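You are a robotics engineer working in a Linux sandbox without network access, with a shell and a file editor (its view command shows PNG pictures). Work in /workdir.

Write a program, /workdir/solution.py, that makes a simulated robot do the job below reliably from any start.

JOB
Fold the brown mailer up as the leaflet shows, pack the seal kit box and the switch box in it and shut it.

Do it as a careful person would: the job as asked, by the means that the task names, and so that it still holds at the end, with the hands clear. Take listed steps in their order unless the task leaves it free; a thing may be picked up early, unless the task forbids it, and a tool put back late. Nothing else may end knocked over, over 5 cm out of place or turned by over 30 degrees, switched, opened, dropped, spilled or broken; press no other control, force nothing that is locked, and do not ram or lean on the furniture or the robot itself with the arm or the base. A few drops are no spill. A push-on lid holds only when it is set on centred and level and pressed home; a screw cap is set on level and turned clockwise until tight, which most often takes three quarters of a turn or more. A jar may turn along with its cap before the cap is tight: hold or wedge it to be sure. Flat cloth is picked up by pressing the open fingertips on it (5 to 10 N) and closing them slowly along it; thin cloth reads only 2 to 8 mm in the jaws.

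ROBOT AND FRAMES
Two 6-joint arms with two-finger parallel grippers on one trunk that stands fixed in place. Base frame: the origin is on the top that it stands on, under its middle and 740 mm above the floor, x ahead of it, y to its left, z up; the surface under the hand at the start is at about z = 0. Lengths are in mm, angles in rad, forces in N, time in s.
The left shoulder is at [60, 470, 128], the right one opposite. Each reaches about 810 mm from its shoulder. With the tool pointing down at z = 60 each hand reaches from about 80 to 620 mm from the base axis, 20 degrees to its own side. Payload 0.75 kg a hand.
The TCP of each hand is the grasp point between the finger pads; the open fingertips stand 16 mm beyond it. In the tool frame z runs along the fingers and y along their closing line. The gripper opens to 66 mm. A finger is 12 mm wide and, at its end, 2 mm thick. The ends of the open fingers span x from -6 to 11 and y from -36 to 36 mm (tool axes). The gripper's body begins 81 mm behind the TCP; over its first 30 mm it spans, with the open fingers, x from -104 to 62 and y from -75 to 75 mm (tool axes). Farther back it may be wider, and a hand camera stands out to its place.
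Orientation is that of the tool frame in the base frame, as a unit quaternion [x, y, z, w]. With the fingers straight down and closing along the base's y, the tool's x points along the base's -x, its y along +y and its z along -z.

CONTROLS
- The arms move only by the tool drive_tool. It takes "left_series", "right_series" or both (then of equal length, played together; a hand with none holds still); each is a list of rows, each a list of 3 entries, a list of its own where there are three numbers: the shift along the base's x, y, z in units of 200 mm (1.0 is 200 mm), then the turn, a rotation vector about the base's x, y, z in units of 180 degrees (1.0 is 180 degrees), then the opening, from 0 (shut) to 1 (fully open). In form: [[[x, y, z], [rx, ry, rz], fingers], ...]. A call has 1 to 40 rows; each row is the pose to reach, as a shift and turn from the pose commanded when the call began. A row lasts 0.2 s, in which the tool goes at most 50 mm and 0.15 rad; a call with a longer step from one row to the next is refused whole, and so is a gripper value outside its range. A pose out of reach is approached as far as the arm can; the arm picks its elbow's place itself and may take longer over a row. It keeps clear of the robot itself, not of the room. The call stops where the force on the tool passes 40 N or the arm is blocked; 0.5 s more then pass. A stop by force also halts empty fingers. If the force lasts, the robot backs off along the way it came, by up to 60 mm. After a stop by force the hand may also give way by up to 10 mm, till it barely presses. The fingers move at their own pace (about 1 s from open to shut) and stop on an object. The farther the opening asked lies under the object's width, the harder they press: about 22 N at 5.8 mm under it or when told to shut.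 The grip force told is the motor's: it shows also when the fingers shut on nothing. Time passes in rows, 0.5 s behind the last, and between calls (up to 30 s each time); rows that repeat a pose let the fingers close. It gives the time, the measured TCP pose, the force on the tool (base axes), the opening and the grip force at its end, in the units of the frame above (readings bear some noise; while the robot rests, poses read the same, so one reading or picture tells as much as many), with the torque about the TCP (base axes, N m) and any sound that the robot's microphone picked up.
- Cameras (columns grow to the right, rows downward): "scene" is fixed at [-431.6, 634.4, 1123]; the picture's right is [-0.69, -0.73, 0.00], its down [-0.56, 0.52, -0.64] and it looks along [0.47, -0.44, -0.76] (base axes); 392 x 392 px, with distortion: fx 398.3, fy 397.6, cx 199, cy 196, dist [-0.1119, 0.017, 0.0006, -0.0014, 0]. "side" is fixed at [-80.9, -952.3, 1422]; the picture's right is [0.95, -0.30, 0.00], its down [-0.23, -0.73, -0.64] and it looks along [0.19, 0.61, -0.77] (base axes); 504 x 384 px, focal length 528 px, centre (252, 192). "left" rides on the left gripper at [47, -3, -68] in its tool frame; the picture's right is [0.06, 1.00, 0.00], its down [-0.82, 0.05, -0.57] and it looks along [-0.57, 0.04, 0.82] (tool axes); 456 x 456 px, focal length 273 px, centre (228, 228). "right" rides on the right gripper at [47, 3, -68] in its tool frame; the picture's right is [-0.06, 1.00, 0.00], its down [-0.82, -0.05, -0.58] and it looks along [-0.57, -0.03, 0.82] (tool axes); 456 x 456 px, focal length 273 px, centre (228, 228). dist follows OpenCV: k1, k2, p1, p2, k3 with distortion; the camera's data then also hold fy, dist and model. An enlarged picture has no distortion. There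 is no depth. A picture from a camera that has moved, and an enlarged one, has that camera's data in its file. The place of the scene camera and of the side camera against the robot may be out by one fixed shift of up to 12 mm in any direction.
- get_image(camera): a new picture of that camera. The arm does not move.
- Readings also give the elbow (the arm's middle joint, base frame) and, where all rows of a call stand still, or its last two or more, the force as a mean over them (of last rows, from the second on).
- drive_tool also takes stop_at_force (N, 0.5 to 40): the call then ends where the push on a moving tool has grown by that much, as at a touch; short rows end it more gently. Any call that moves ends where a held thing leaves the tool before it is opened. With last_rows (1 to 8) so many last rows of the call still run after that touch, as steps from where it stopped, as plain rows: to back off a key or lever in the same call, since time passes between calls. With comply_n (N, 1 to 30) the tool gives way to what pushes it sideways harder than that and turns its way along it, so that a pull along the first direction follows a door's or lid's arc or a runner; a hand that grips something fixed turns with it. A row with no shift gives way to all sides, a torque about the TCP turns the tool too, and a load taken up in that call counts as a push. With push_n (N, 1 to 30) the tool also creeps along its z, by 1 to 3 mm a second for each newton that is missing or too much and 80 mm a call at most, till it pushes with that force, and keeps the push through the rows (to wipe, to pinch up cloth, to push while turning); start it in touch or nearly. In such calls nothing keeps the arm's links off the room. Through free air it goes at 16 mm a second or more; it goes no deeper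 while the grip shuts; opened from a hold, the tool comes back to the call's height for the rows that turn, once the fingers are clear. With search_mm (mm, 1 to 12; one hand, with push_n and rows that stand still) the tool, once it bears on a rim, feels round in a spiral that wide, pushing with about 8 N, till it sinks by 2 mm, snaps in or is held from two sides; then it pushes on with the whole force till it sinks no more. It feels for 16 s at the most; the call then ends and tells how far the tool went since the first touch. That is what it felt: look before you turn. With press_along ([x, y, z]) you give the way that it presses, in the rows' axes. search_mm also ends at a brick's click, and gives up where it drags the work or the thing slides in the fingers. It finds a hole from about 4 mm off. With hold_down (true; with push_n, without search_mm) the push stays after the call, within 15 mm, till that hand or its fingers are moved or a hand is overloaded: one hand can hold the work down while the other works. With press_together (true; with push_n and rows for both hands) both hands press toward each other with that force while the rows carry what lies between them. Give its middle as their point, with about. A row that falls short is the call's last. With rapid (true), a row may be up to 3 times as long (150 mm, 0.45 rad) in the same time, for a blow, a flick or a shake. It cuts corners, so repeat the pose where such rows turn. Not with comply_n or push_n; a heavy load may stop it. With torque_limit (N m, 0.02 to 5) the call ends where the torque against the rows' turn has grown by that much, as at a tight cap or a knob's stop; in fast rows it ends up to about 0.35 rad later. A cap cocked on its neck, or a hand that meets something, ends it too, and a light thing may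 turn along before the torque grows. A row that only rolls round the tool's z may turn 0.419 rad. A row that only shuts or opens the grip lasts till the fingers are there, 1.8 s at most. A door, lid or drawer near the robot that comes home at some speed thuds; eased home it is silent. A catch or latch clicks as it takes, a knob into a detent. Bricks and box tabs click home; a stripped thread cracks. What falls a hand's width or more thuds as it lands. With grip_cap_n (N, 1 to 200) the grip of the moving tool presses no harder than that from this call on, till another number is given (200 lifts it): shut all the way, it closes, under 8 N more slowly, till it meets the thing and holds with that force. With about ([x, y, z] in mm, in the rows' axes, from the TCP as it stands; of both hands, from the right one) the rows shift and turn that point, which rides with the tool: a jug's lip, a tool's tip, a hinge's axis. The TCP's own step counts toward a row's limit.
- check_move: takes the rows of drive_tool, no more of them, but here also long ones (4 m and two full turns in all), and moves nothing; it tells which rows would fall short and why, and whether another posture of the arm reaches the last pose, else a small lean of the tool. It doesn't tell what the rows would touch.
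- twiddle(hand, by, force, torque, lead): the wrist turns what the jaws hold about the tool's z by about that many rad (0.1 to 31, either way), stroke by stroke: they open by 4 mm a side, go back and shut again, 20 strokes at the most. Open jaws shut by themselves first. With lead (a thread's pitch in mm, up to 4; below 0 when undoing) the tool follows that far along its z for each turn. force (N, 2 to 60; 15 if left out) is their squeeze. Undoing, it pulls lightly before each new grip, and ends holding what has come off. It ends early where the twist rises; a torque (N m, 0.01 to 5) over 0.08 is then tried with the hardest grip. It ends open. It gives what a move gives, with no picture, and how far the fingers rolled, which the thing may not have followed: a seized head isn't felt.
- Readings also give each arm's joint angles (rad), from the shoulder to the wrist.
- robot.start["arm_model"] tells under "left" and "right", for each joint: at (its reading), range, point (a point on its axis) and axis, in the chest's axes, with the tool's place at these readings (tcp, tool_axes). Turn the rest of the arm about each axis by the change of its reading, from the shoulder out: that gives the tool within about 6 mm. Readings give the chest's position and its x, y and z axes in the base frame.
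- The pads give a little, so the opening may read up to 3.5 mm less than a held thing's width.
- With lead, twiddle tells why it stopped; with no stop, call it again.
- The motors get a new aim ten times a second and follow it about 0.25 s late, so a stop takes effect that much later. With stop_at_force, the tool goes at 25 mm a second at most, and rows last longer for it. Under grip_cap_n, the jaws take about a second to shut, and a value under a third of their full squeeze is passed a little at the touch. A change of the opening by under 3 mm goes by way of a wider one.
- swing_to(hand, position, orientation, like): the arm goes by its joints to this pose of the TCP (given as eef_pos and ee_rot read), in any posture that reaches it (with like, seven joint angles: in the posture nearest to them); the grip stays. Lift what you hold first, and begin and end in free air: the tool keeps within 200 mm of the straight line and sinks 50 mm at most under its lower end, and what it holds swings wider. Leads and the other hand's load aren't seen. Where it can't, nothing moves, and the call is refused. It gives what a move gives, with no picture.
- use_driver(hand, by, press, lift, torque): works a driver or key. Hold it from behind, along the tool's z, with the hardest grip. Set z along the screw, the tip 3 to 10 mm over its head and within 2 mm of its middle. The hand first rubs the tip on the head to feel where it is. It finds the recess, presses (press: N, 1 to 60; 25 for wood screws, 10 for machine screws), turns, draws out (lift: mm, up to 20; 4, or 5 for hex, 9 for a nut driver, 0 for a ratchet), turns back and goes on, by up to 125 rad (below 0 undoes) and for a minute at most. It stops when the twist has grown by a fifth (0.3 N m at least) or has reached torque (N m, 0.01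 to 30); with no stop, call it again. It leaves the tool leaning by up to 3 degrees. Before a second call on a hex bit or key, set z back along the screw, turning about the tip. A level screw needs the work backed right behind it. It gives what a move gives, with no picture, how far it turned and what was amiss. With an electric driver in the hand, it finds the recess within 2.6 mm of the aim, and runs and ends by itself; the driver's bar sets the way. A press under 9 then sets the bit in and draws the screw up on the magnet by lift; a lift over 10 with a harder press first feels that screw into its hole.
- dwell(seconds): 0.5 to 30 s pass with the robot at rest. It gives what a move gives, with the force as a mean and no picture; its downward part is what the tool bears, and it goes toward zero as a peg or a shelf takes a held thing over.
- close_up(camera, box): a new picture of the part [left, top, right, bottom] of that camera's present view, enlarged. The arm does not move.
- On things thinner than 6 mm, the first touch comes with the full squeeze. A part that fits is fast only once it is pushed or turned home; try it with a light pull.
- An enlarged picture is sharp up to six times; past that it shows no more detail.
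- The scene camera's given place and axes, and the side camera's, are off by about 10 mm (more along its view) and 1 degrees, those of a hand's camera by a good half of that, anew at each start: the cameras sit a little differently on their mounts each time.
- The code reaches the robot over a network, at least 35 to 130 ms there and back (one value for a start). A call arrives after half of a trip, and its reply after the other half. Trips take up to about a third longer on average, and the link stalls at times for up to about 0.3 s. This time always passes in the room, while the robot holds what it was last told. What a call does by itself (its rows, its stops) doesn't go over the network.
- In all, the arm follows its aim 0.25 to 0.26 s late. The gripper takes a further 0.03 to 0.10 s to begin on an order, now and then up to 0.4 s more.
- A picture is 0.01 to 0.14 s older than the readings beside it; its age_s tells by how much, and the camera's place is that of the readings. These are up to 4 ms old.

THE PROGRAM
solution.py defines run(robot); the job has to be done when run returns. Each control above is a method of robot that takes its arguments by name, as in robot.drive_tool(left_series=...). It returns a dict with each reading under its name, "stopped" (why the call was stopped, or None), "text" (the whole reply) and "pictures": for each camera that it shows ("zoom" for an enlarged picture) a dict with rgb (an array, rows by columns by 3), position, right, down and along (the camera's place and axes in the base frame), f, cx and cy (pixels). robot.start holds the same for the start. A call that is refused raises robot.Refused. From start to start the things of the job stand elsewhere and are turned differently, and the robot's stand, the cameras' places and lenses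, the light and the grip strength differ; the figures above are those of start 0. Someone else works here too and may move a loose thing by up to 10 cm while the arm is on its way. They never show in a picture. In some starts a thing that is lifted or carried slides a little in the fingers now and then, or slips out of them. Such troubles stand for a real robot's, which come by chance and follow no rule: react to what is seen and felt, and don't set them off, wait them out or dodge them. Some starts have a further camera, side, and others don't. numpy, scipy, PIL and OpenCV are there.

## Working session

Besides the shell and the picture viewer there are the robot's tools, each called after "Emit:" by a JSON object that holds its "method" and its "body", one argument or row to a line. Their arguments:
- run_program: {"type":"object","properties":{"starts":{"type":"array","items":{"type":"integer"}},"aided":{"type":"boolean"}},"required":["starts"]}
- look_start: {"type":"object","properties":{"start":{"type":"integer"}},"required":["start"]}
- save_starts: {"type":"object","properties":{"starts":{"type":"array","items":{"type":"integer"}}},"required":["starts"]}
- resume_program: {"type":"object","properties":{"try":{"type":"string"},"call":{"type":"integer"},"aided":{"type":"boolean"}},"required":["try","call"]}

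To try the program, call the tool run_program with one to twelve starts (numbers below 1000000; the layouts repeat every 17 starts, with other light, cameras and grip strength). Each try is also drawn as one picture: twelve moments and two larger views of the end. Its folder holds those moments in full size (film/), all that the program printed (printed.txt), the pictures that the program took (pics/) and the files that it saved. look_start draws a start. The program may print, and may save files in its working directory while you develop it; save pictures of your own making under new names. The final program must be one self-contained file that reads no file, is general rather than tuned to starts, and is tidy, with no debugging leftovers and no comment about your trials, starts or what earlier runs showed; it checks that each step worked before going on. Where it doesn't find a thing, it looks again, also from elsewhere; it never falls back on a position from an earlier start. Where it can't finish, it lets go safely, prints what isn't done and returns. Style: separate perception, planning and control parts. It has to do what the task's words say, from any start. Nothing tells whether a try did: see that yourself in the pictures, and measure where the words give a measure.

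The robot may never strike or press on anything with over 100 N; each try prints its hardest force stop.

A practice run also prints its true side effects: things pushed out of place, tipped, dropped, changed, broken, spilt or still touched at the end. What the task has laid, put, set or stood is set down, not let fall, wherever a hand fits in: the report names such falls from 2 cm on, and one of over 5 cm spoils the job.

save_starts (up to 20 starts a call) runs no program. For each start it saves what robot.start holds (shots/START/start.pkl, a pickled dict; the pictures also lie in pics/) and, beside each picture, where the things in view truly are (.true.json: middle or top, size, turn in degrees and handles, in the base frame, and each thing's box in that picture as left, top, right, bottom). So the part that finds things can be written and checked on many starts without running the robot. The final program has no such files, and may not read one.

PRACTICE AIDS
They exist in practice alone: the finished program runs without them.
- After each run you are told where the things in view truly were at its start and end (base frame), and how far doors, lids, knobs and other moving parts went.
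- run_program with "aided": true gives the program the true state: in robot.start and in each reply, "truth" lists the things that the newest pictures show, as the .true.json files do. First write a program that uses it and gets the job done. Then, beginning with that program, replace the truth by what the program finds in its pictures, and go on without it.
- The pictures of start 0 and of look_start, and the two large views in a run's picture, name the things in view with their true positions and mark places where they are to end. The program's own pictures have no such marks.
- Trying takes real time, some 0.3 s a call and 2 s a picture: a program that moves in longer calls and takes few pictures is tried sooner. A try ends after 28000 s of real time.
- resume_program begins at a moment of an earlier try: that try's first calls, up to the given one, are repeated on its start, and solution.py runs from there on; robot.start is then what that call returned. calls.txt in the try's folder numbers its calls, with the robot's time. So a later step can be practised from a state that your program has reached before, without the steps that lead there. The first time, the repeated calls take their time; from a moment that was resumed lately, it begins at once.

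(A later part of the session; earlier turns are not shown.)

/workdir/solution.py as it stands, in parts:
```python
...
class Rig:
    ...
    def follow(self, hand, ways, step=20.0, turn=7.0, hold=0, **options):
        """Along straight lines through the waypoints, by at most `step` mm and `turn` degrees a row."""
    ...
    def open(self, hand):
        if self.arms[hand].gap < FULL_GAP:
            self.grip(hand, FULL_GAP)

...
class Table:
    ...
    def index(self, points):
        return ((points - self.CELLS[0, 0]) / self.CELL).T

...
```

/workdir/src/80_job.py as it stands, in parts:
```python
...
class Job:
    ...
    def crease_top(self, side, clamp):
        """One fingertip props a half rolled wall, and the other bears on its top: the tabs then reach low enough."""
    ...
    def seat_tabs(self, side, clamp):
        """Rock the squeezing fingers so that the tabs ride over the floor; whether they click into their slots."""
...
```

```bash
cd /workdir && ls && wc -l src/*.py && cat src/80_job.py
```

```text
cal.pkl
dev
dev2
fits.pkl
pics
runs
shots
solution.py
src
start0
tools
view
   113 src/10_geometry.py
   119 src/20_mailer.py
   138 src/30_arm.py
   171 src/40_planner.py
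   167 src/50_motion.py
   437 src/60_vision.py
   194 src/65_eyes.py
   293 src/70_paths.py
   666 src/80_job.py
  2298 total

# =============================================================== the job

TRIES = 4
CARRY = 95.0
Step = namedtuple('Step', 'name done action creases')


class Job:
    def __init__(self, robot):
        self.rig = Rig(robot)
        self.planner = self.rig.planner
        self.eyes = Eyes(self.rig)
        self.mailer = None
        self.guesses = []
        self.cramped = False

    def expect(self, angles, place=None):
        """What the next look may show, the latest guess first."""
        guess = (self.guesses or [self.mailer])[0].bent(angles)
        self.guesses.insert(0, guess.placed(*place) if place else guess)

    def look(self, doubtful=()):
        """See how the mailer is now; boxes that lie in it have moved with it."""
        before, table = self.mailer, self.planner.table
        self.mailer = self.eyes.mailer(self.guesses + [before], doubtful)
        self.guesses = []
        for box in list(table.boxes.values()):
            if box.floor > 0 and is_packed(box, before):
                x, y, _ = self.mailer.at(*before.local((box.x, box.y, 0)))
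                table.note(box._replace(x=x, y=y, yaw=box.yaw + self.mailer.yaw - before.yaw))

    def attempt(self, step):
        """Do a step and look at the outcome."""
        self.cramped = False
        try:
            step.action()
        except Mishap as mishap:
            print(f'{step.name}: {mishap}')
            self.cramped = isinstance(mishap, Cramped)
            self.withdraw()
        self.look(step.creases)

    def work(self):
        """Always do the first step that is not done, so that one which came undone is done again."""
        tries = Counter()
        while True:
            step = next((step for step in self.steps() if not step.done), None)
            if step is None:
                return
            tries[step.name] += 1
            if tries[step.name] > TRIES:
                raise Unfinished(f'{step.name} keeps failing')
            self.attempt(step)

    def remaining(self):
        if self.mailer is None or len(self.planner.table.boxes) < len(BOX_SIZES):
            return 'the whole job'
        return ', '.join(step.name for step in self.steps() if not step.done)

    def withdraw(self):
        """Let go of whatever the hands touch, and draw them back."""
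        for hand, arm in self.rig.arms.items():
            self.rig.press(hand, 0)
            if self.rig.here(hand).P[2] < 260:
                for move in (lambda: self.let_go(hand, min(FULL_GAP, self.rig.gap(hand) + 16)),
                             lambda: self.lift_off(hand, 60)):
                    try:
                        move()
                    except Mishap as mishap:
                        print(f'drawing back: {mishap}')

    def get_ready(self):
        for attempt in range(TRIES):
            try:
                self.mailer, views = self.eyes.calibrate(attempt)
                for name in BOX_SIZES:
                    self.find_box(name, spot_box(name, views, Table.CELLS, 0.0))
                self.look()
                return
            except Mishap as mishap:
                print(f'getting ready: {mishap}')
        raise Unfinished('the mailer and the boxes were not all found')

    def find_box(self, name, guess):
        """Look closely where a box is thought to be; if it is not there, look over the whole table."""
        for attempt in range(TRIES):
            box = guess and self.eyes.box(guess, self.mailer)
            if box:
                self.planner.table.note(box)
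                return box
            guess = spot_box(name, self.eyes.survey(-0.25 * attempt), Table.CELLS, 0.0)
        raise Mishap(f'the {name} is not to be seen')

    def slide(self, plan, ways, newtons):
        """Press the fingertips on something, and draw it along."""
        rig, hand = self.rig, plan.hand
        rig.grip(hand, ways[0].gap)
        self.approach(plan, shifted(ways[0], 50 * UP))
        rig.follow(hand, [shifted(ways[0], height * UP) for height in (14, 5, 0)])
        rig.press(hand, newtons)
        rig.follow(hand, ways[:1])
        rig.drag(hand, ways[1:], newtons)
        self.lift_off(hand, 60)

    def slide_box(self, box):
        goal = reachable_place(self.planner.table.without(box.name), box)
        heading = np.degrees(np.arctan2(*shoulder_offset(box)[::-1]))

        def path(hand, turn, lean):
            return [sliding_way((at.x, at.y, box_corners(at)[:, 2].max()), heading + turn, lean, 24, self.mailer)
                    for at in (box, goal)]

        plan = self.choose(product(SIGN, (0, 180), range(-45, 46, 15)), path, ('things',))
        self.slide(plan, path(*plan.option), 7)
        self.planner.table.note(goal)

    def slide_mailer(self, place):
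        states = self.mailer.sliding_to(place)

        def path(hand, u, v, turn, every=3):
            return [sliding_way(state.at(u, v * SIGN[hand], CARD), state.yaw + turn, 0, FULL_GAP, state)
                    for state in states[:-1:every] + states[-1:]]

        spots = ((60, 0), (60, 55), (120, 0), (0, 40)) if self.mailer['back'] < 8 else ((-15, 0), (-15, 30))
        plan = self.choose([(hand, *spot, turn) for hand, spot, turn in product(SIGN, spots, range(0, 360, 45))], path)
        self.expect({}, place)
        self.slide(plan, path(*plan.option, 1), 14)

    def turn_blank(self, pivot):
        """One hand pins the blank to the table, and the other draws it round that point."""
        blank = self.mailer
        states = blank.swivelling(pivot, -np.clip(blank.yaw, -76, 76))

        def is_handy(hand, spot, _):
            track = np.array([state.at(*spot, 0) for state in states])
            return self.planner.table.carries(track) and (SIGN[hand] * (track - blank.at(*pivot, 0))[:, 1]).min() > 60

        def path(hand, spot, turn, every=3):
            return [sliding_way(state.at(*spot, CARD), state.yaw + turn, 0, 0, state)
                    for state in states[:-1:every] + states[-1:]]

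        spots = [(u, s * v) for u, v in ((205, 55), (205, 110), (275, 45), (30, 205), (-30, 205), (-95, 120)) for s in (1, -1)]
        options = [option for option in product(SIGN, spots, range(0, 360, 90)) if is_handy(*option)]
        hand = self.choose(options, path).hand
        self.hold_down(OTHER[hand], *pivot, 8)
        plan = self.choose([option for option in options if option[0] == hand], path, (), True)
        self.expect({}, (states[-1].x, states[-1].y, states[-1].yaw))
        self.slide(plan, path(*plan.option, 1), 14)
        self.lift_off(OTHER[hand])

    def carry_mailer(self):
        """Take the mailer back to the work place by its standing front wall."""
        states = self.mailer.sliding_to(WORK_PLACE)

        def path(hand, v, slant, facing, every=3):
            grasp = Grasp('front', (-WALL_U - 46, v), 180 - slant * SIGN[hand], facing)
            ways = [pinch_way(state, grasp) for state in states[:-1:every] + states[-1:]]
            return [backed(ways[0], 70)] + ways

        plan = self.choose(product(SIGN, (-30, 30), (0, 15, 30), (1, -1)), path, ['front'])
        ways = path(*plan.option, 1)[1:]
        self.take_hold(plan, ways[0], 24)
        self.expect({}, WORK_PLACE)
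        self.rig.follow(plan.hand, ways, step=10, turn=4)
        self.let_go(plan.hand)

    def within_reach(self, box):
        """Slide a box to where it can be picked up, if need be; gives the box as it then lies."""
        def path(hand, turn):
            return [box_way(box, turn, height, FULL_GAP, self.mailer) for height in (6, CARRY)]

        for _ in range(2):
            if not is_inside(box, self.mailer) and self.planner.choose(product(SIGN, (0, 180)), path, ('things',)).margin < -3:
                self.slide_box(box)
                box = self.find_box(box.name, self.planner.table.boxes[box.name])
        return box

    def box_in_view(self, hand, guess):
        return fit_box(guess, self.eyes.hand_view(hand), self.mailer)

    def move_box(self, box, stops_of):
        """Pick a box up and set it down; stops_of(turn) gives the places that it passes over, its goal last.

        Gives the box as it is then seen. After a mishap on the way it is put back, not dropped.
        """
        rig, box = self.rig, self.within_reach(box)
        width = BOX_SIZES[box.name][1]

        def path(hand, turn, stops):
            heights = [(box, 6), (box, CARRY)] + [(stop, CARRY) for stop in stops] + [(stops[-1], 6)]
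            return [box_way(at, turn, height, width + 12, self.mailer) for at, height in heights]

        options = [(hand, *course) for hand in SIGN for course in carrying_courses(box, stops_of)]
        plan = self.choose(options, path, ('things',), True)
        hand, turn, stops = plan.option
        rig.open(hand)
        rig.travel(hand, box_way(box, turn, CARRY, FULL_GAP), plan.flipped, self.mailer)
        seen = self.box_in_view(hand, box)
        if seen is None or np.hypot(seen.x - box.x, seen.y - box.y) > 12:
            raise Mishap(f'the {box.name} has moved')
        box = seen._replace(yaw=box.yaw + wrapped(seen.yaw - box.yaw, 180))
        opening = width + (9 if is_inside(box, self.mailer) else 15)
        rig.follow(hand, [box_way(box, turn, height, opening) for height in (70, 40, 14, 5)])
        rig.grip(hand, 0, 18)
        try:
            self.carry_box(hand, turn, box, stops)
        except Mishap:
            if self.holds(hand, box):
                here, above = rig.here(hand), box_way(box, turn, CARRY, 0)
                rig.follow(hand, [shifted(here, (above.P - here.P) * UP), above, box_way(box, turn, 5, 0)])
            raise
        rig.grip(hand, width + 9)
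        self.planner.table.note(stops[-1])
        rig.follow(hand, [shifted(rig.here(hand), 115 * UP)], step=30)
        rig.open(hand)
        return self.box_in_view(hand, stops[-1])

    def holds(self, hand, box):
        return abs(self.rig.gap(hand) - BOX_SIZES[box.name][1]) < 6

    def carry_box(self, hand, turn, box, stops):
        """Carry a gripped box over the stops and lower it at the last, allowing for how it has slid in the fingers."""
        rig, goal = self.rig, stops[-1]
        rig.follow(hand, [box_way(at, turn, CARRY, 0) for at in (box, *stops)], step=25)
        if not self.holds(hand, box):
            raise Mishap(f'the {box.name} is not in the fingers')
        held = self.box_in_view(hand, goal._replace(floor=goal.floor + CARRY - 5)) or goal
        along = rig.here(hand).R[:, 0]
        slid = np.clip((held.x - goal.x, held.y - goal.y, 0) @ along, -8, 18) * along
        rig.follow(hand, [shifted(box_way(goal, turn, height, 0), -slid) for height in (CARRY, 70, 25, 10, 5)])

    def pack(self, name):
        """Lay a box in the mailer, lengthwise from front to back, beside the other one."""
        table, mailer = self.planner.table, self.mailer
        box = self.find_box(name, table.boxes[name])
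        across = {other.name: mailer.local((other.x, other.y, 0))[1]
                  for other in table.boxes.values() if other is box or is_packed(other, mailer)}
        own = np.sign(across.pop(name))
        side = -np.sign(*across.values()) if across else own
        places = [(-8, 230 * own), (4, 30 * side)][int(is_inside(box, mailer)):]
        seen = self.move_box(box, lambda turn: [Box(name, *mailer.at(u, v, 0)[:2], mailer.yaw - turn, CARD) for u, v in places])
        if seen is None:
            raise Mishap(f'the {name} is not where it was set down')
        table.note(seen)

    def clear_away(self, name, zone):
        """Move a box out of the room that the mailer needs."""
        table = self.planner.table
        box = self.find_box(name, table.boxes[name])
        if clearance(box, zone) <= 45:
            goal = parking_place(table.without(name), box, zone)
            self.move_box(box, lambda turn: [goal._replace(yaw=180 - turn)])
            self.find_box(name, goal)

    @staticmethod
    def fit(plan):
        if plan is None or plan.margin < -15:
            raise Cramped('no hand has room for this')
        return plan

    def choose(self, options, path_of, touched=(), beside_other=False):
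        return self.fit(self.planner.choose(options, path_of, touched, beside_other))

    def approach(self, plan, w):
        """Go to where a hand starts its work, and make sure that the mailer has not been moved meanwhile."""
        self.rig.travel(plan.hand, w, plan.flipped, self.mailer)
        if self.eyes.has_moved(self.mailer):
            raise Mishap('the mailer has moved')

    def take_hold(self, plan, w, opening, thickness=CARD):
        """Bring the open fingers over a panel along their own length, and pinch it."""
        rig, hand = self.rig, plan.hand
        w = w._replace(gap=opening)
        self.approach(plan, backed(w, 70))
        rig.follow(hand, [backed(w, 60), backed(w, 45), backed(w, 30), w], step=15)
        rig.grip(hand, 0)
        if not thickness / 3 < rig.gap(hand) < thickness + 3:
            raise Mishap('the card is not between the fingers')

    def let_go(self, hand, opening=20.0):
        self.rig.grip(hand, opening)
        self.rig.follow(hand, [backed(self.rig.here(hand), 70)])

    def lift_ear(self, ear):
        """Bend a flat ear up between the fingertips of one hand, so that a finger fits under it."""
        rig, s = self.rig, PANELS[ear].outward[1]

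        def path(hand, facing):
            return [span_way(self.mailer, ear, facing, *key) for key in ((0, 4, 90), (-3, 0, 3), (22, 0, 4), (43, 0, 4))]

        plan = self.choose(product(SIGN, (1, -1)), path, (ear,))
        hand, facing = plan.option
        self.approach(plan, span_way(self.mailer, ear, facing, -6, 6, 70))
        rig.follow(hand, [span_way(self.mailer, ear, facing, -6, 6, 30)])
        outer = rig.feel(hand, span_way(self.mailer, ear, facing, -6, 6, SPAN * sin(6)), fingertip(SPAN, -s * facing))
        inner = rig.feel(hand, span_way(self.mailer, ear, facing, 2, 2, CARD), fingertip(SPAN, s * facing))
        level = np.degrees((outer - inner - CARD + 0.6) / SPAN)

        def at(tilt, outward, height, gap=SPAN):
            return span_way(self.mailer, ear, facing, level + tilt, outward, inner + height, gap)

        for tilt, nudge, hover in ((28, -3, 3.8), (45, -7, 6.0)):
            rig.follow(hand, [at(-0.7, nudge + 11, z) for z in (14, 8, hover)])
            rig.follow(hand, [at(-0.7, nudge, hover)], step=2)
            rig.press(hand, 20)
            rig.follow(hand, [at(0, nudge, 3)])
            rig.follow(hand, [at(0, nudge, 3, SPAN - 7)], grip_cap_n=5)
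            rig.follow(hand, [at(a, nudge, 3 + 1.5 * sin(a), SPAN - 7 - 0.2 * a) for (a,) in tween([[0], [tilt]], 3)[1:]])
< truncated lines 333-407 >
...and, slant, facing):
            w = pinch_way(self.mailer, Grasp('front', (-WALL_U - 46, 35 * s), 180 - s * slant, facing))
            return [backed(w, 70), w]

        plan = self.choose(product([hand], (15, 25, 35), (1, -1)), path, ['front'])
        w = path(*plan.option)[1]
        self.take_hold(plan, w, 24)
        return w

    def lift_flap(self, side):
        """One hand tips the mailer back, so that the other gets under a flat side flap and bends it up."""
        rig, holder, outward = self.rig, OTHER[side], self.mailer.axes[:, 1] * SIGN[side]
        ways, edge = [roll_way(self.mailer, side, -1, 0, -34, *key) for key in tween(FLAP_UP, 5)], flap_edge(self.mailer, side, -34)
        plan = self.choose([(side,)], lambda hand: ways, [f'{side} inner'])
        under = way((*edge[:2], 4.5), ways[0].R, 0)
        rig.grip(side, 0)
        rig.travel(side, shifted(under, 30 * outward + 50 * UP), plan.flipped, self.mailer)
        rig.follow(side, [shifted(under, 22 * outward + 8 * UP), shifted(under, 14 * outward)])
        hold = self.hold_front(holder)
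        rig.follow(holder, [turned_about(hold, self.mailer.at(WALL_U, 0, 0), self.mailer.axes[:, 1], 10)], step=5)
        rig.follow(side, [shifted(under, -5 * outward), shifted(under, 14 * UP - 6 * outward)], step=6)
        rig.follow(holder, [hold], step=5)
        rig.press(holder, 12)
        rig.follow(holder, [hold])
        self.expect({f'{side} outer': 26})
        rig.follow(side, ways[2:], step=10)
        rig.wait(5)
        rig.follow(side, [shifted(ways[-1], 70 * outward)])
        rig.press(holder, 0)
        self.let_go(holder)

    def brace(self, hand):
        """Bear down on both ears of one side and draw them together: that sets both end walls upright."""
        rig, ears = self.rig, [f'{hand} {end} ear' for end in END]
        narrowed = np.clip(FULL_GAP - (177 - self.mailer['back'] - self.mailer['front']), 35, 52)

        def path(hand, slope):
            lowering = [brace_way(self.mailer, hand, slope, FULL_GAP, lift) for lift in (60, 8, 0)]
            return lowering + [brace_way(braced(self.mailer, hand), hand, slope, narrowed)]

        plan = self.choose(product([hand], (4, 7, 10)), path, ears)
        *lowering, first, last = path(*plan.option)
        rig.open(hand)
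        self.approach(plan, lowering[0])
        rig.follow(hand, lowering + [first], step=12)
        rig.press(hand, 19)
        rig.follow(hand, [first])
        for share in (0.25, 0.5, 0.75, 1):
            rig.follow(hand, [shifted(first, share * (last.P - first.P))._replace(gap=first.gap + share * (last.gap - first.gap))],
                       grip_cap_n=200, loose=True)

    def hold_side(self, hand):
        """Pinch the finished side wall from above and bear down on it."""
        def path(hand, facing, lean):
            w = clamp_way(self.mailer, hand, facing, lean, -26, 90, 26, 10)
            return [backed(w, 70), w]

        plan = self.choose(product([hand], (1, -1), (-12, -8, 8, 12)), path, [f'{hand} {part}' for part in SIDE_PARTS])
        w = path(*plan.option)[1]
        self.take_hold(plan, w, 30, 10)
        self.rig.press(hand, 14)
        self.rig.follow(hand, [w._replace(gap=0)])

    def roll_wall(self, side):
        """Raise a side wall over the ears, roll its inner half down, and press the tabs into their slots."""
        rig, holder = self.rig, OTHER[side]
        is_second = is_rolled(self.mailer, holder)
        mailer = self.mailer if is_second else braced(self.mailer, holder)
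        outward = mailer.axes[:, 1] * SIGN[side]
        half_rolled = sum(mailer[f'{side} {part}'] for part in ('outer', 'top', 'inner')) > 105

        def along(way_of, grip, keys, step=5):
            return [way_of(mailer, side, *grip, *key) for key in tween(keys, step)]

        def path(hand, *grip):
            rising = (propping_way, grip, PROPPING) if half_rolled else (roll_way, grip, ROLL_UP + ROLL_OVER[1:])
            rocked = clamp_way(side_wall_state(mailer, side, 90, 180), side, *grip, 93, 45, 9)
            return along(*rising, 70) + along(roll_down_way, grip, ROLL_DOWN, 70) + [rocked]

        plan = self.choose(product([side], [1], range(-16, -5, 2), (-30, -26)), path, [f'{side} {part}' for part in SIDE_PARTS])
        grip = plan.option[1:]
        propping, closing = along(propping_way, grip, PROPPING), along(roll_down_way, grip, ROLL_DOWN)
        beside = shifted(propping[0], 25 * outward + 5 * UP)
        if half_rolled:
            rig.open(side)
            self.approach(plan, shifted(beside, 25 * outward + 45 * UP))
            ways = [beside] + propping
        else:
            edge = flap_edge(mailer, side, grip[2])
            ways = along(roll_way, grip, ROLL_UP)
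            ways = [w for w in ways[:-1] if flap_edge(w.mailer, side, 0)[2] > edge[2] - 8] + along(roll_way, grip, ROLL_OVER)
            self.reach_under(plan, way((*edge[:2], max(edge[2] - 14, 5)), ways[0].R, 0), outward)
        (self.hold_side if is_second else self.brace)(holder)
        self.expect({f'{side} outer': 48, f'{side} top': 50, f'{side} inner': 45})
        rig.heard = ''
        rig.follow(side, ways, step=10, loose=True)
        clamp = partial(clamp_way, mailer, side, *grip)
        if half_rolled:
            self.crease_top(side, clamp)
            rig.follow(side, propping[-1:], loose=True)
        rig.follow(side, closing, loose=True)
        if self.seat_tabs(side, clamp):
            self.expect({'back': 89, 'front': 89, **{f'{side} {part}': 90 for part in SIDE_PARTS}})
            self.level_top(side, outward)
        else:
            print(f'the tabs of the {side} wall did not click')
            rig.follow(side, closing[::-1] + propping[::-1] + [beside, shifted(beside, 25 * outward + 45 * UP)], loose=True)
        rig.press(holder, 0)
        if is_second:
            self.let_go(holder, 30)
        else:
            self.lift_off(holder, 60)

    def reach_under(self, plan, under, outward):
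        """Closed fingers come in from the side, under the edge of a flap."""
        self.rig.grip(plan.hand, 0)
        self.approach(plan, shifted(under, 30 * outward + 50 * UP))
        self.rig.follow(plan.hand, [shifted(under, out * outward + up * UP) for out, up in ((18, 3), (6, 0), (-7, 0))], step=8)

    def crease_top(self, side, clamp):
        """One fingertip props a half rolled wall, and the other bears on its top: the tabs then reach low enough."""
        rig = self.rig
        over = [clamp(30, 14, FULL_GAP, 2), clamp(30, 8, 24, 2)]
        rig.follow(side, over + [clamp(30, 17, 24, 2)], step=6, loose=True)
        for n in (15,22,28):
            rig.press(side, n)
            rig.follow(side, [clamp(30, 23, 24, 2)], hold=5, loose=True)
        rig.press(side, 0)
        rig.follow(side, over[::-1], step=6, loose=True)

    def seat_tabs(self, side, clamp):
        """Rock the squeezing fingers so that the tabs ride over the floor; whether they click into their slots."""
        rig = self.rig
        rig.grip(side, 0)
        for elevation in (85, 82, 88, 93) * TRIES:
            if rig.heard.count('click') < 2 and rig.gap(side) > 2 * CARD and (elevation < 90 or rig.gap(side) < 9.8):
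                rig.follow(side, [clamp(elevation, 45, rig.gap(side))._replace(gap=0)], hold=1, loose=True)
        rig.follow(side, [clamp(88, 45, rig.gap(side))._replace(gap=24)], hold=1, loose=True)
        return 'click' in rig.heard

    def level_top(self, side, outward):
        """From astride a rolled wall, press its top down with closed fingers."""
        rig = self.rig
        w = rig.here(side)
        top = way((*(w.P - 2.0 * outward)[:2], WALL_TOP + CARD / 2), w.R, 0)
        rig.follow(side, [shifted(top, 12 * UP)._replace(gap=24)], loose=True)
        rig.grip(side, 0)
        rig.follow(side, [shifted(top, 3 * UP)])
        rig.press(side, 16)
        rig.follow(side, [top], hold=1)
        self.lift_off(side, 40)

    def steady(self, hand):
        """From the side, closed fingers bear on the top of a side wall, out of the way of wings and lid."""
        s = SIGN[hand]

        def path(hand, slope, facing):
            R = self.mailer.axes @ aim((0, s * cos(slope), sin(slope)), facing * UP)
            return [way(self.mailer.at(-32, 92 * s, WALL_TOP + 6 + lift), R, 0, self.mailer) for lift in (60, 14, 5, 0)]

        plan = self.choose(product([hand], (32, 38), (1, -1)), path, [f'{hand} {part}' for part in SIDE_PARTS])
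        ways = path(*plan.option)
        self.rig.grip(hand, 0)
        self.approach(plan, ways[0])
        self.rig.follow(hand, ways)
        self.rig.press(hand, 14)
        self.rig.follow(hand, ways[-1:])

    def bend(self, side, grasps, creases, keys, rest):
        """Pinch a flap of the lid, lead it through the key angles, let the crease set, and bring it to rest."""
        keys = [[self.mailer[crease] for crease in creases]] + keys

        def path(hand, grasp):
            ways = fold_ways(self.mailer, grasp, creases, keys, 14)
            return [backed(ways[0], 60)] + ways

        self.steady(OTHER[side])
        plan = self.choose(product([side], grasps), path, [grasps[0].panel], True)
        grasp = plan.option[1]
        ways = fold_ways(self.mailer, grasp, creases, keys)
        self.take_hold(plan, ways[0], 30)
        self.expect(dict(zip(creases, rest)))
        self.rig.follow(side, ways)
        self.rig.wait(18)
        self.rig.follow(side, fold_ways(self.mailer, grasp, creases, [keys[-1], rest]))
        self.let_go(side)
        self.lift_off(OTHER[side], 45, 50)

    def fold_wing(self, side):
        grasps = [wing_grasp(side, 80, 44, slant, facing) for slant, facing in product((45, 52, 60), (1, -1))]
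        lid = self.mailer['lid']
        self.bend(side, grasps, ('lid', f'{side} wing', 'tuck'), [(max(lid, 12), 90, 0), (max(lid, 22), 155, -12)], (lid + 3, 96, 0))

    def fold_tuck(self):
        side, lid = 'left' if self.mailer.y > 0 else 'right', self.mailer['lid']
        grasps = [tuck_grasp(side, slant, facing) for slant, facing in product((25, 35, 45, 60), (1, -1))]
        self.bend(side, grasps, ('lid', 'tuck'), [(min(lid + 8, 30), 100)], (min(lid, 35), 60))

    def shut_lid(self):
        """Bring the lid down by its tuck, squeeze the tuck in behind the front wall, and press the lid home."""
        rig, mailer = self.rig, self.mailer
        now = mailer['lid'] + mailer['back'] - 90
        keys = [key for key in tween(TUCKING, 4) if key[0] >= min(now, 50) - 4]

        def path(hand, *grip, every=3):
            ways = [tucking_way(mailer, hand, *grip, *key) for key in keys[::every]]
            return [backed(ways[0], 50)._replace(mailer=mailer)] + ways + [shutting_way(mailer, hand, *grip, *key) for key in SHUTTING]

        plan = self.choose(product(SIGN, (1, -1), (14, 20, 26)), path, ('tuck', 'lid'))
        hand = plan.hand
        self.steady(OTHER[hand])
        above, *ways = path(*plan.option, every=1)[:-len(SHUTTING)]
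        rig.grip(hand, above.gap)
        rig.travel(hand, above, plan.flipped, mailer)
        self.expect({'lid': 45, 'tuck': 65})
        for stretch in range(0, len(ways), 4):
            rig.follow(hand, ways[stretch:stretch + 4], step=8, loose=True)
        rig.follow(hand, [shutting_way(mailer, *plan.option, *SHUTTING[0], gap) for (gap,) in tween([[ways[-1].gap], [FULL_GAP]], 5)], loose=True)
        self.expect({'back': 90, 'lid': 88, 'tuck': 90, 'left wing': 92, 'right wing': 92})
        ways = [shutting_way(mailer, *plan.option, *key) for key in tween(SHUTTING, 3)]
        rig.follow(hand, ways, step=6)
        rig.press(hand, 10)
        rig.follow(hand, ways[-1:])
        rig.wait(30)
        self.lift_off(OTHER[hand], 45, 50)
        self.lift_off(hand, 80)

    def placing_steps(self):
        """The steps that bring the flat blank, and the boxes round it, to where the folding can begin."""
        blank, boxes = self.mailer, self.planner.table.boxes
        table = self.planner.table.without(*boxes)
        if abs(wrapped(blank.yaw)) > 42:
            pivot = turning_pivot(table, blank)
            course = blank.swivelling(pivot, -blank.yaw)
            moving = Step('turning the blank round', False, partial(self.turn_blank, pivot), [])
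        else:
            place = starting_place(Planner(self.rig.arms, table), blank)
            course = blank.sliding_to(place)
            moving = Step('sliding the blank into reach', is_at(blank, place, 1, 1), partial(self.slide_mailer, place), [])
        zone = folding_zone(course)
        for name in sorted(boxes, key=lambda name: abs(np.linalg.norm(shoulder_offset(boxes[name])) - 380)):
            yield Step(f'clearing the {name} away', clearance(boxes[name], zone) > 45, partial(self.clear_away, name, zone), [])
        yield moving

    def steps(self):
        """The steps in their order, each with whether it is done as things now stand."""
        mailer, boxes = self.mailer, self.planner.table.boxes
        if mailer['back'] < 8:
            yield from self.placing_steps()
        shut = mailer['lid'] + mailer['back'] > 174
        in_place = is_at(mailer, WORK_PLACE, *((10, 3) if self.cramped else (36, 12))) or mailer['lid'] > 30
        for end in END:
            yield Step(f'raising the {end} wall', mailer[end] > 64, partial(self.raise_wall, end),
                       [end] + [f'{side} {end} ear' for side in SIGN])
            move = self.carry_mailer if mailer['front'] > 64 else partial(self.slide_mailer, WORK_PLACE)
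            yield Step('bringing the mailer back', in_place, move, [])
        for end, side in product(END, SIGN):
            ear = f'{side} {end} ear'
            yield Step(f'folding the {ear} in', mailer[ear] > 62 or is_rolled(mailer, side),
                       partial(self.fold_ear, side, end), [ear])
        for side in SIGN:
            yield Step(f'lifting the {side} flap', flap_edge(mailer, side, 0)[2] > 30 or mailer[f'{side} outer'] > 40,
                       partial(self.lift_flap, side), [f'{side} outer'])
        for side in SIGN:
            yield Step(f'rolling the {side} wall', is_rolled(mailer, side), partial(self.roll_wall, side),
                       ['front', f'{side} outer', f'{side} inner'])
        for name in BOX_SIZES:
            yield Step(f'packing the {name}', is_packed(boxes[name], mailer), partial(self.pack, name), [])
        for side in SIGN:
            wing = f'{side} wing'
            yield Step(f'folding the {wing} in', shut or mailer[wing] > 82, partial(self.fold_wing, side), ['lid', wing])
        yield Step('folding the tuck in', mailer['tuck'] > 45, self.fold_tuck, ['lid', 'tuck'])
        yield Step('shutting the lid', shut, self.shut_lid, ['lid', 'tuck'])


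def run(robot):
    job = Job(robot)
    try:
        job.get_ready()
        job.work()
    except (Mishap, Unfinished) as trouble:
        job.withdraw()
        print(f'Given up: {trouble}. Not done: {job.remaining()}.')
```

```bash
cd /workdir && python3 - <<'E'
p='src/80_job.py'
s=open(p).read()
a=s.index("    def crease_top(self")
b=s.index("    def seat_tabs(self")
s=s[:a]+s[b:]
old="""        rig.follow(side, ways, step=10, loose=True)
        clamp = partial(clamp_way, mailer, side, *grip)
        if half_rolled:
            self.crease_top(side, clamp)
            rig.follow(side, propping[-1:], loose=True)
        rig.follow(side, closing, loose=True)
        if self.seat_tabs(side, clamp):
"""
new="""        rig.follow(side, ways, step=10, loose=True)
        rig.follow(side, closing, loose=True)
        if self.seat_tabs(side, partial(clamp_way, mailer, side, *grip)):
"""
assert old in s
s=s.replace(old,new)
open(p,'w').write(s)
E
cat src/*.py > solution.py; python3 -c "import ast;ast.parse(open('/workdir/solution.py').read())"; diff /tmp/solution_055.py solution.py
```

```text
222c222
<     return mailer[f'{side} outer'] > 82 and mailer[f'{side} top'] + mailer[f'{side} inner'] > 140
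---
>     return mailer[f'{side} outer'] > 80
229a230,233
> def squared(mailer):
>     return mailer.bent(dict.fromkeys(locked(mailer), 90))
> 
> 
956c960,961
<     states = [mailer] + [mailer.bent({crease: angle}) for angle in np.arange(0, 92 if crease.endswith('outer') else 136, step)]
---
>     angles = np.arange(0, 92 if crease.endswith('outer') else 136, step)
>     states = [mailer] + [squared(mailer.bent({crease: angle})) for angle in angles]
972,973c977,978
<         state = state.bent({**{name: 0 for name in CREASES if abs(state[name]) < 8}, **dict.fromkeys(locked(state), 90)})
<         state = refined(locate(state, views, 120 + turn // 2, turn), views, (10, 6))
---
>         state = squared(state.bent({name: 0 for name in CREASES if abs(state[name]) < 8}))
>         state = squared(refined(locate(state, views, 120 + turn // 2, turn), views, (10, 6)))
977c982
<         return refined(state, views, (6, 4, 3, 3))
---
>         return squared(refined(state, views, (6, 4, 3, 3)))
988c993
<     return best.bent(dict.fromkeys(locked(best), 90))
---
>     return best
1503c1508,1511
<     """The flanks of the open fingers lie on the top corners of both ears of one side, clear of the wing."""
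---
>     """The flanks of the open fingers lie on the top corners of both ears of one side, clear of the wing.
> 
>     The back wall is the harder one to draw up, so its corner gets more of the finger.
>     """
1509c1517
<     return way(np.mean(corners, 0) + lift * UP, R, gap, mailer, TIP + (14.2, 0, -27))
---
>     return way(np.mean(corners, 0) + mailer.axes @ (2.5, 0, lift), R, gap, mailer, TIP + (14.2, 0, -27))
2105c2113
<         if self.seat_tabs(side, lambda elevation, gap: clamp_way(mailer, side, *grip, elevation, 45, gap)):
---
>         if self.seat_tabs(side, partial(clamp_way, mailer, side, *grip)):
2129,2130c2137,2138
<                 rig.follow(side, [clamp(elevation, rig.gap(side))._replace(gap=0)], hold=1, loose=True)
<         rig.follow(side, [clamp(88, rig.gap(side))._replace(gap=24)], hold=1, loose=True)
---
>                 rig.follow(side, [clamp(elevation, 45, rig.gap(side))._replace(gap=0)], hold=1, loose=True)
>         rig.follow(side, [clamp(88, 45, rig.gap(side))._replace(gap=24)], hold=1, loose=True)
2258c2266
<                        [f'{side} outer', f'{side} inner'])
---
>                        ['front', f'{side} outer', f'{side} inner'])
```

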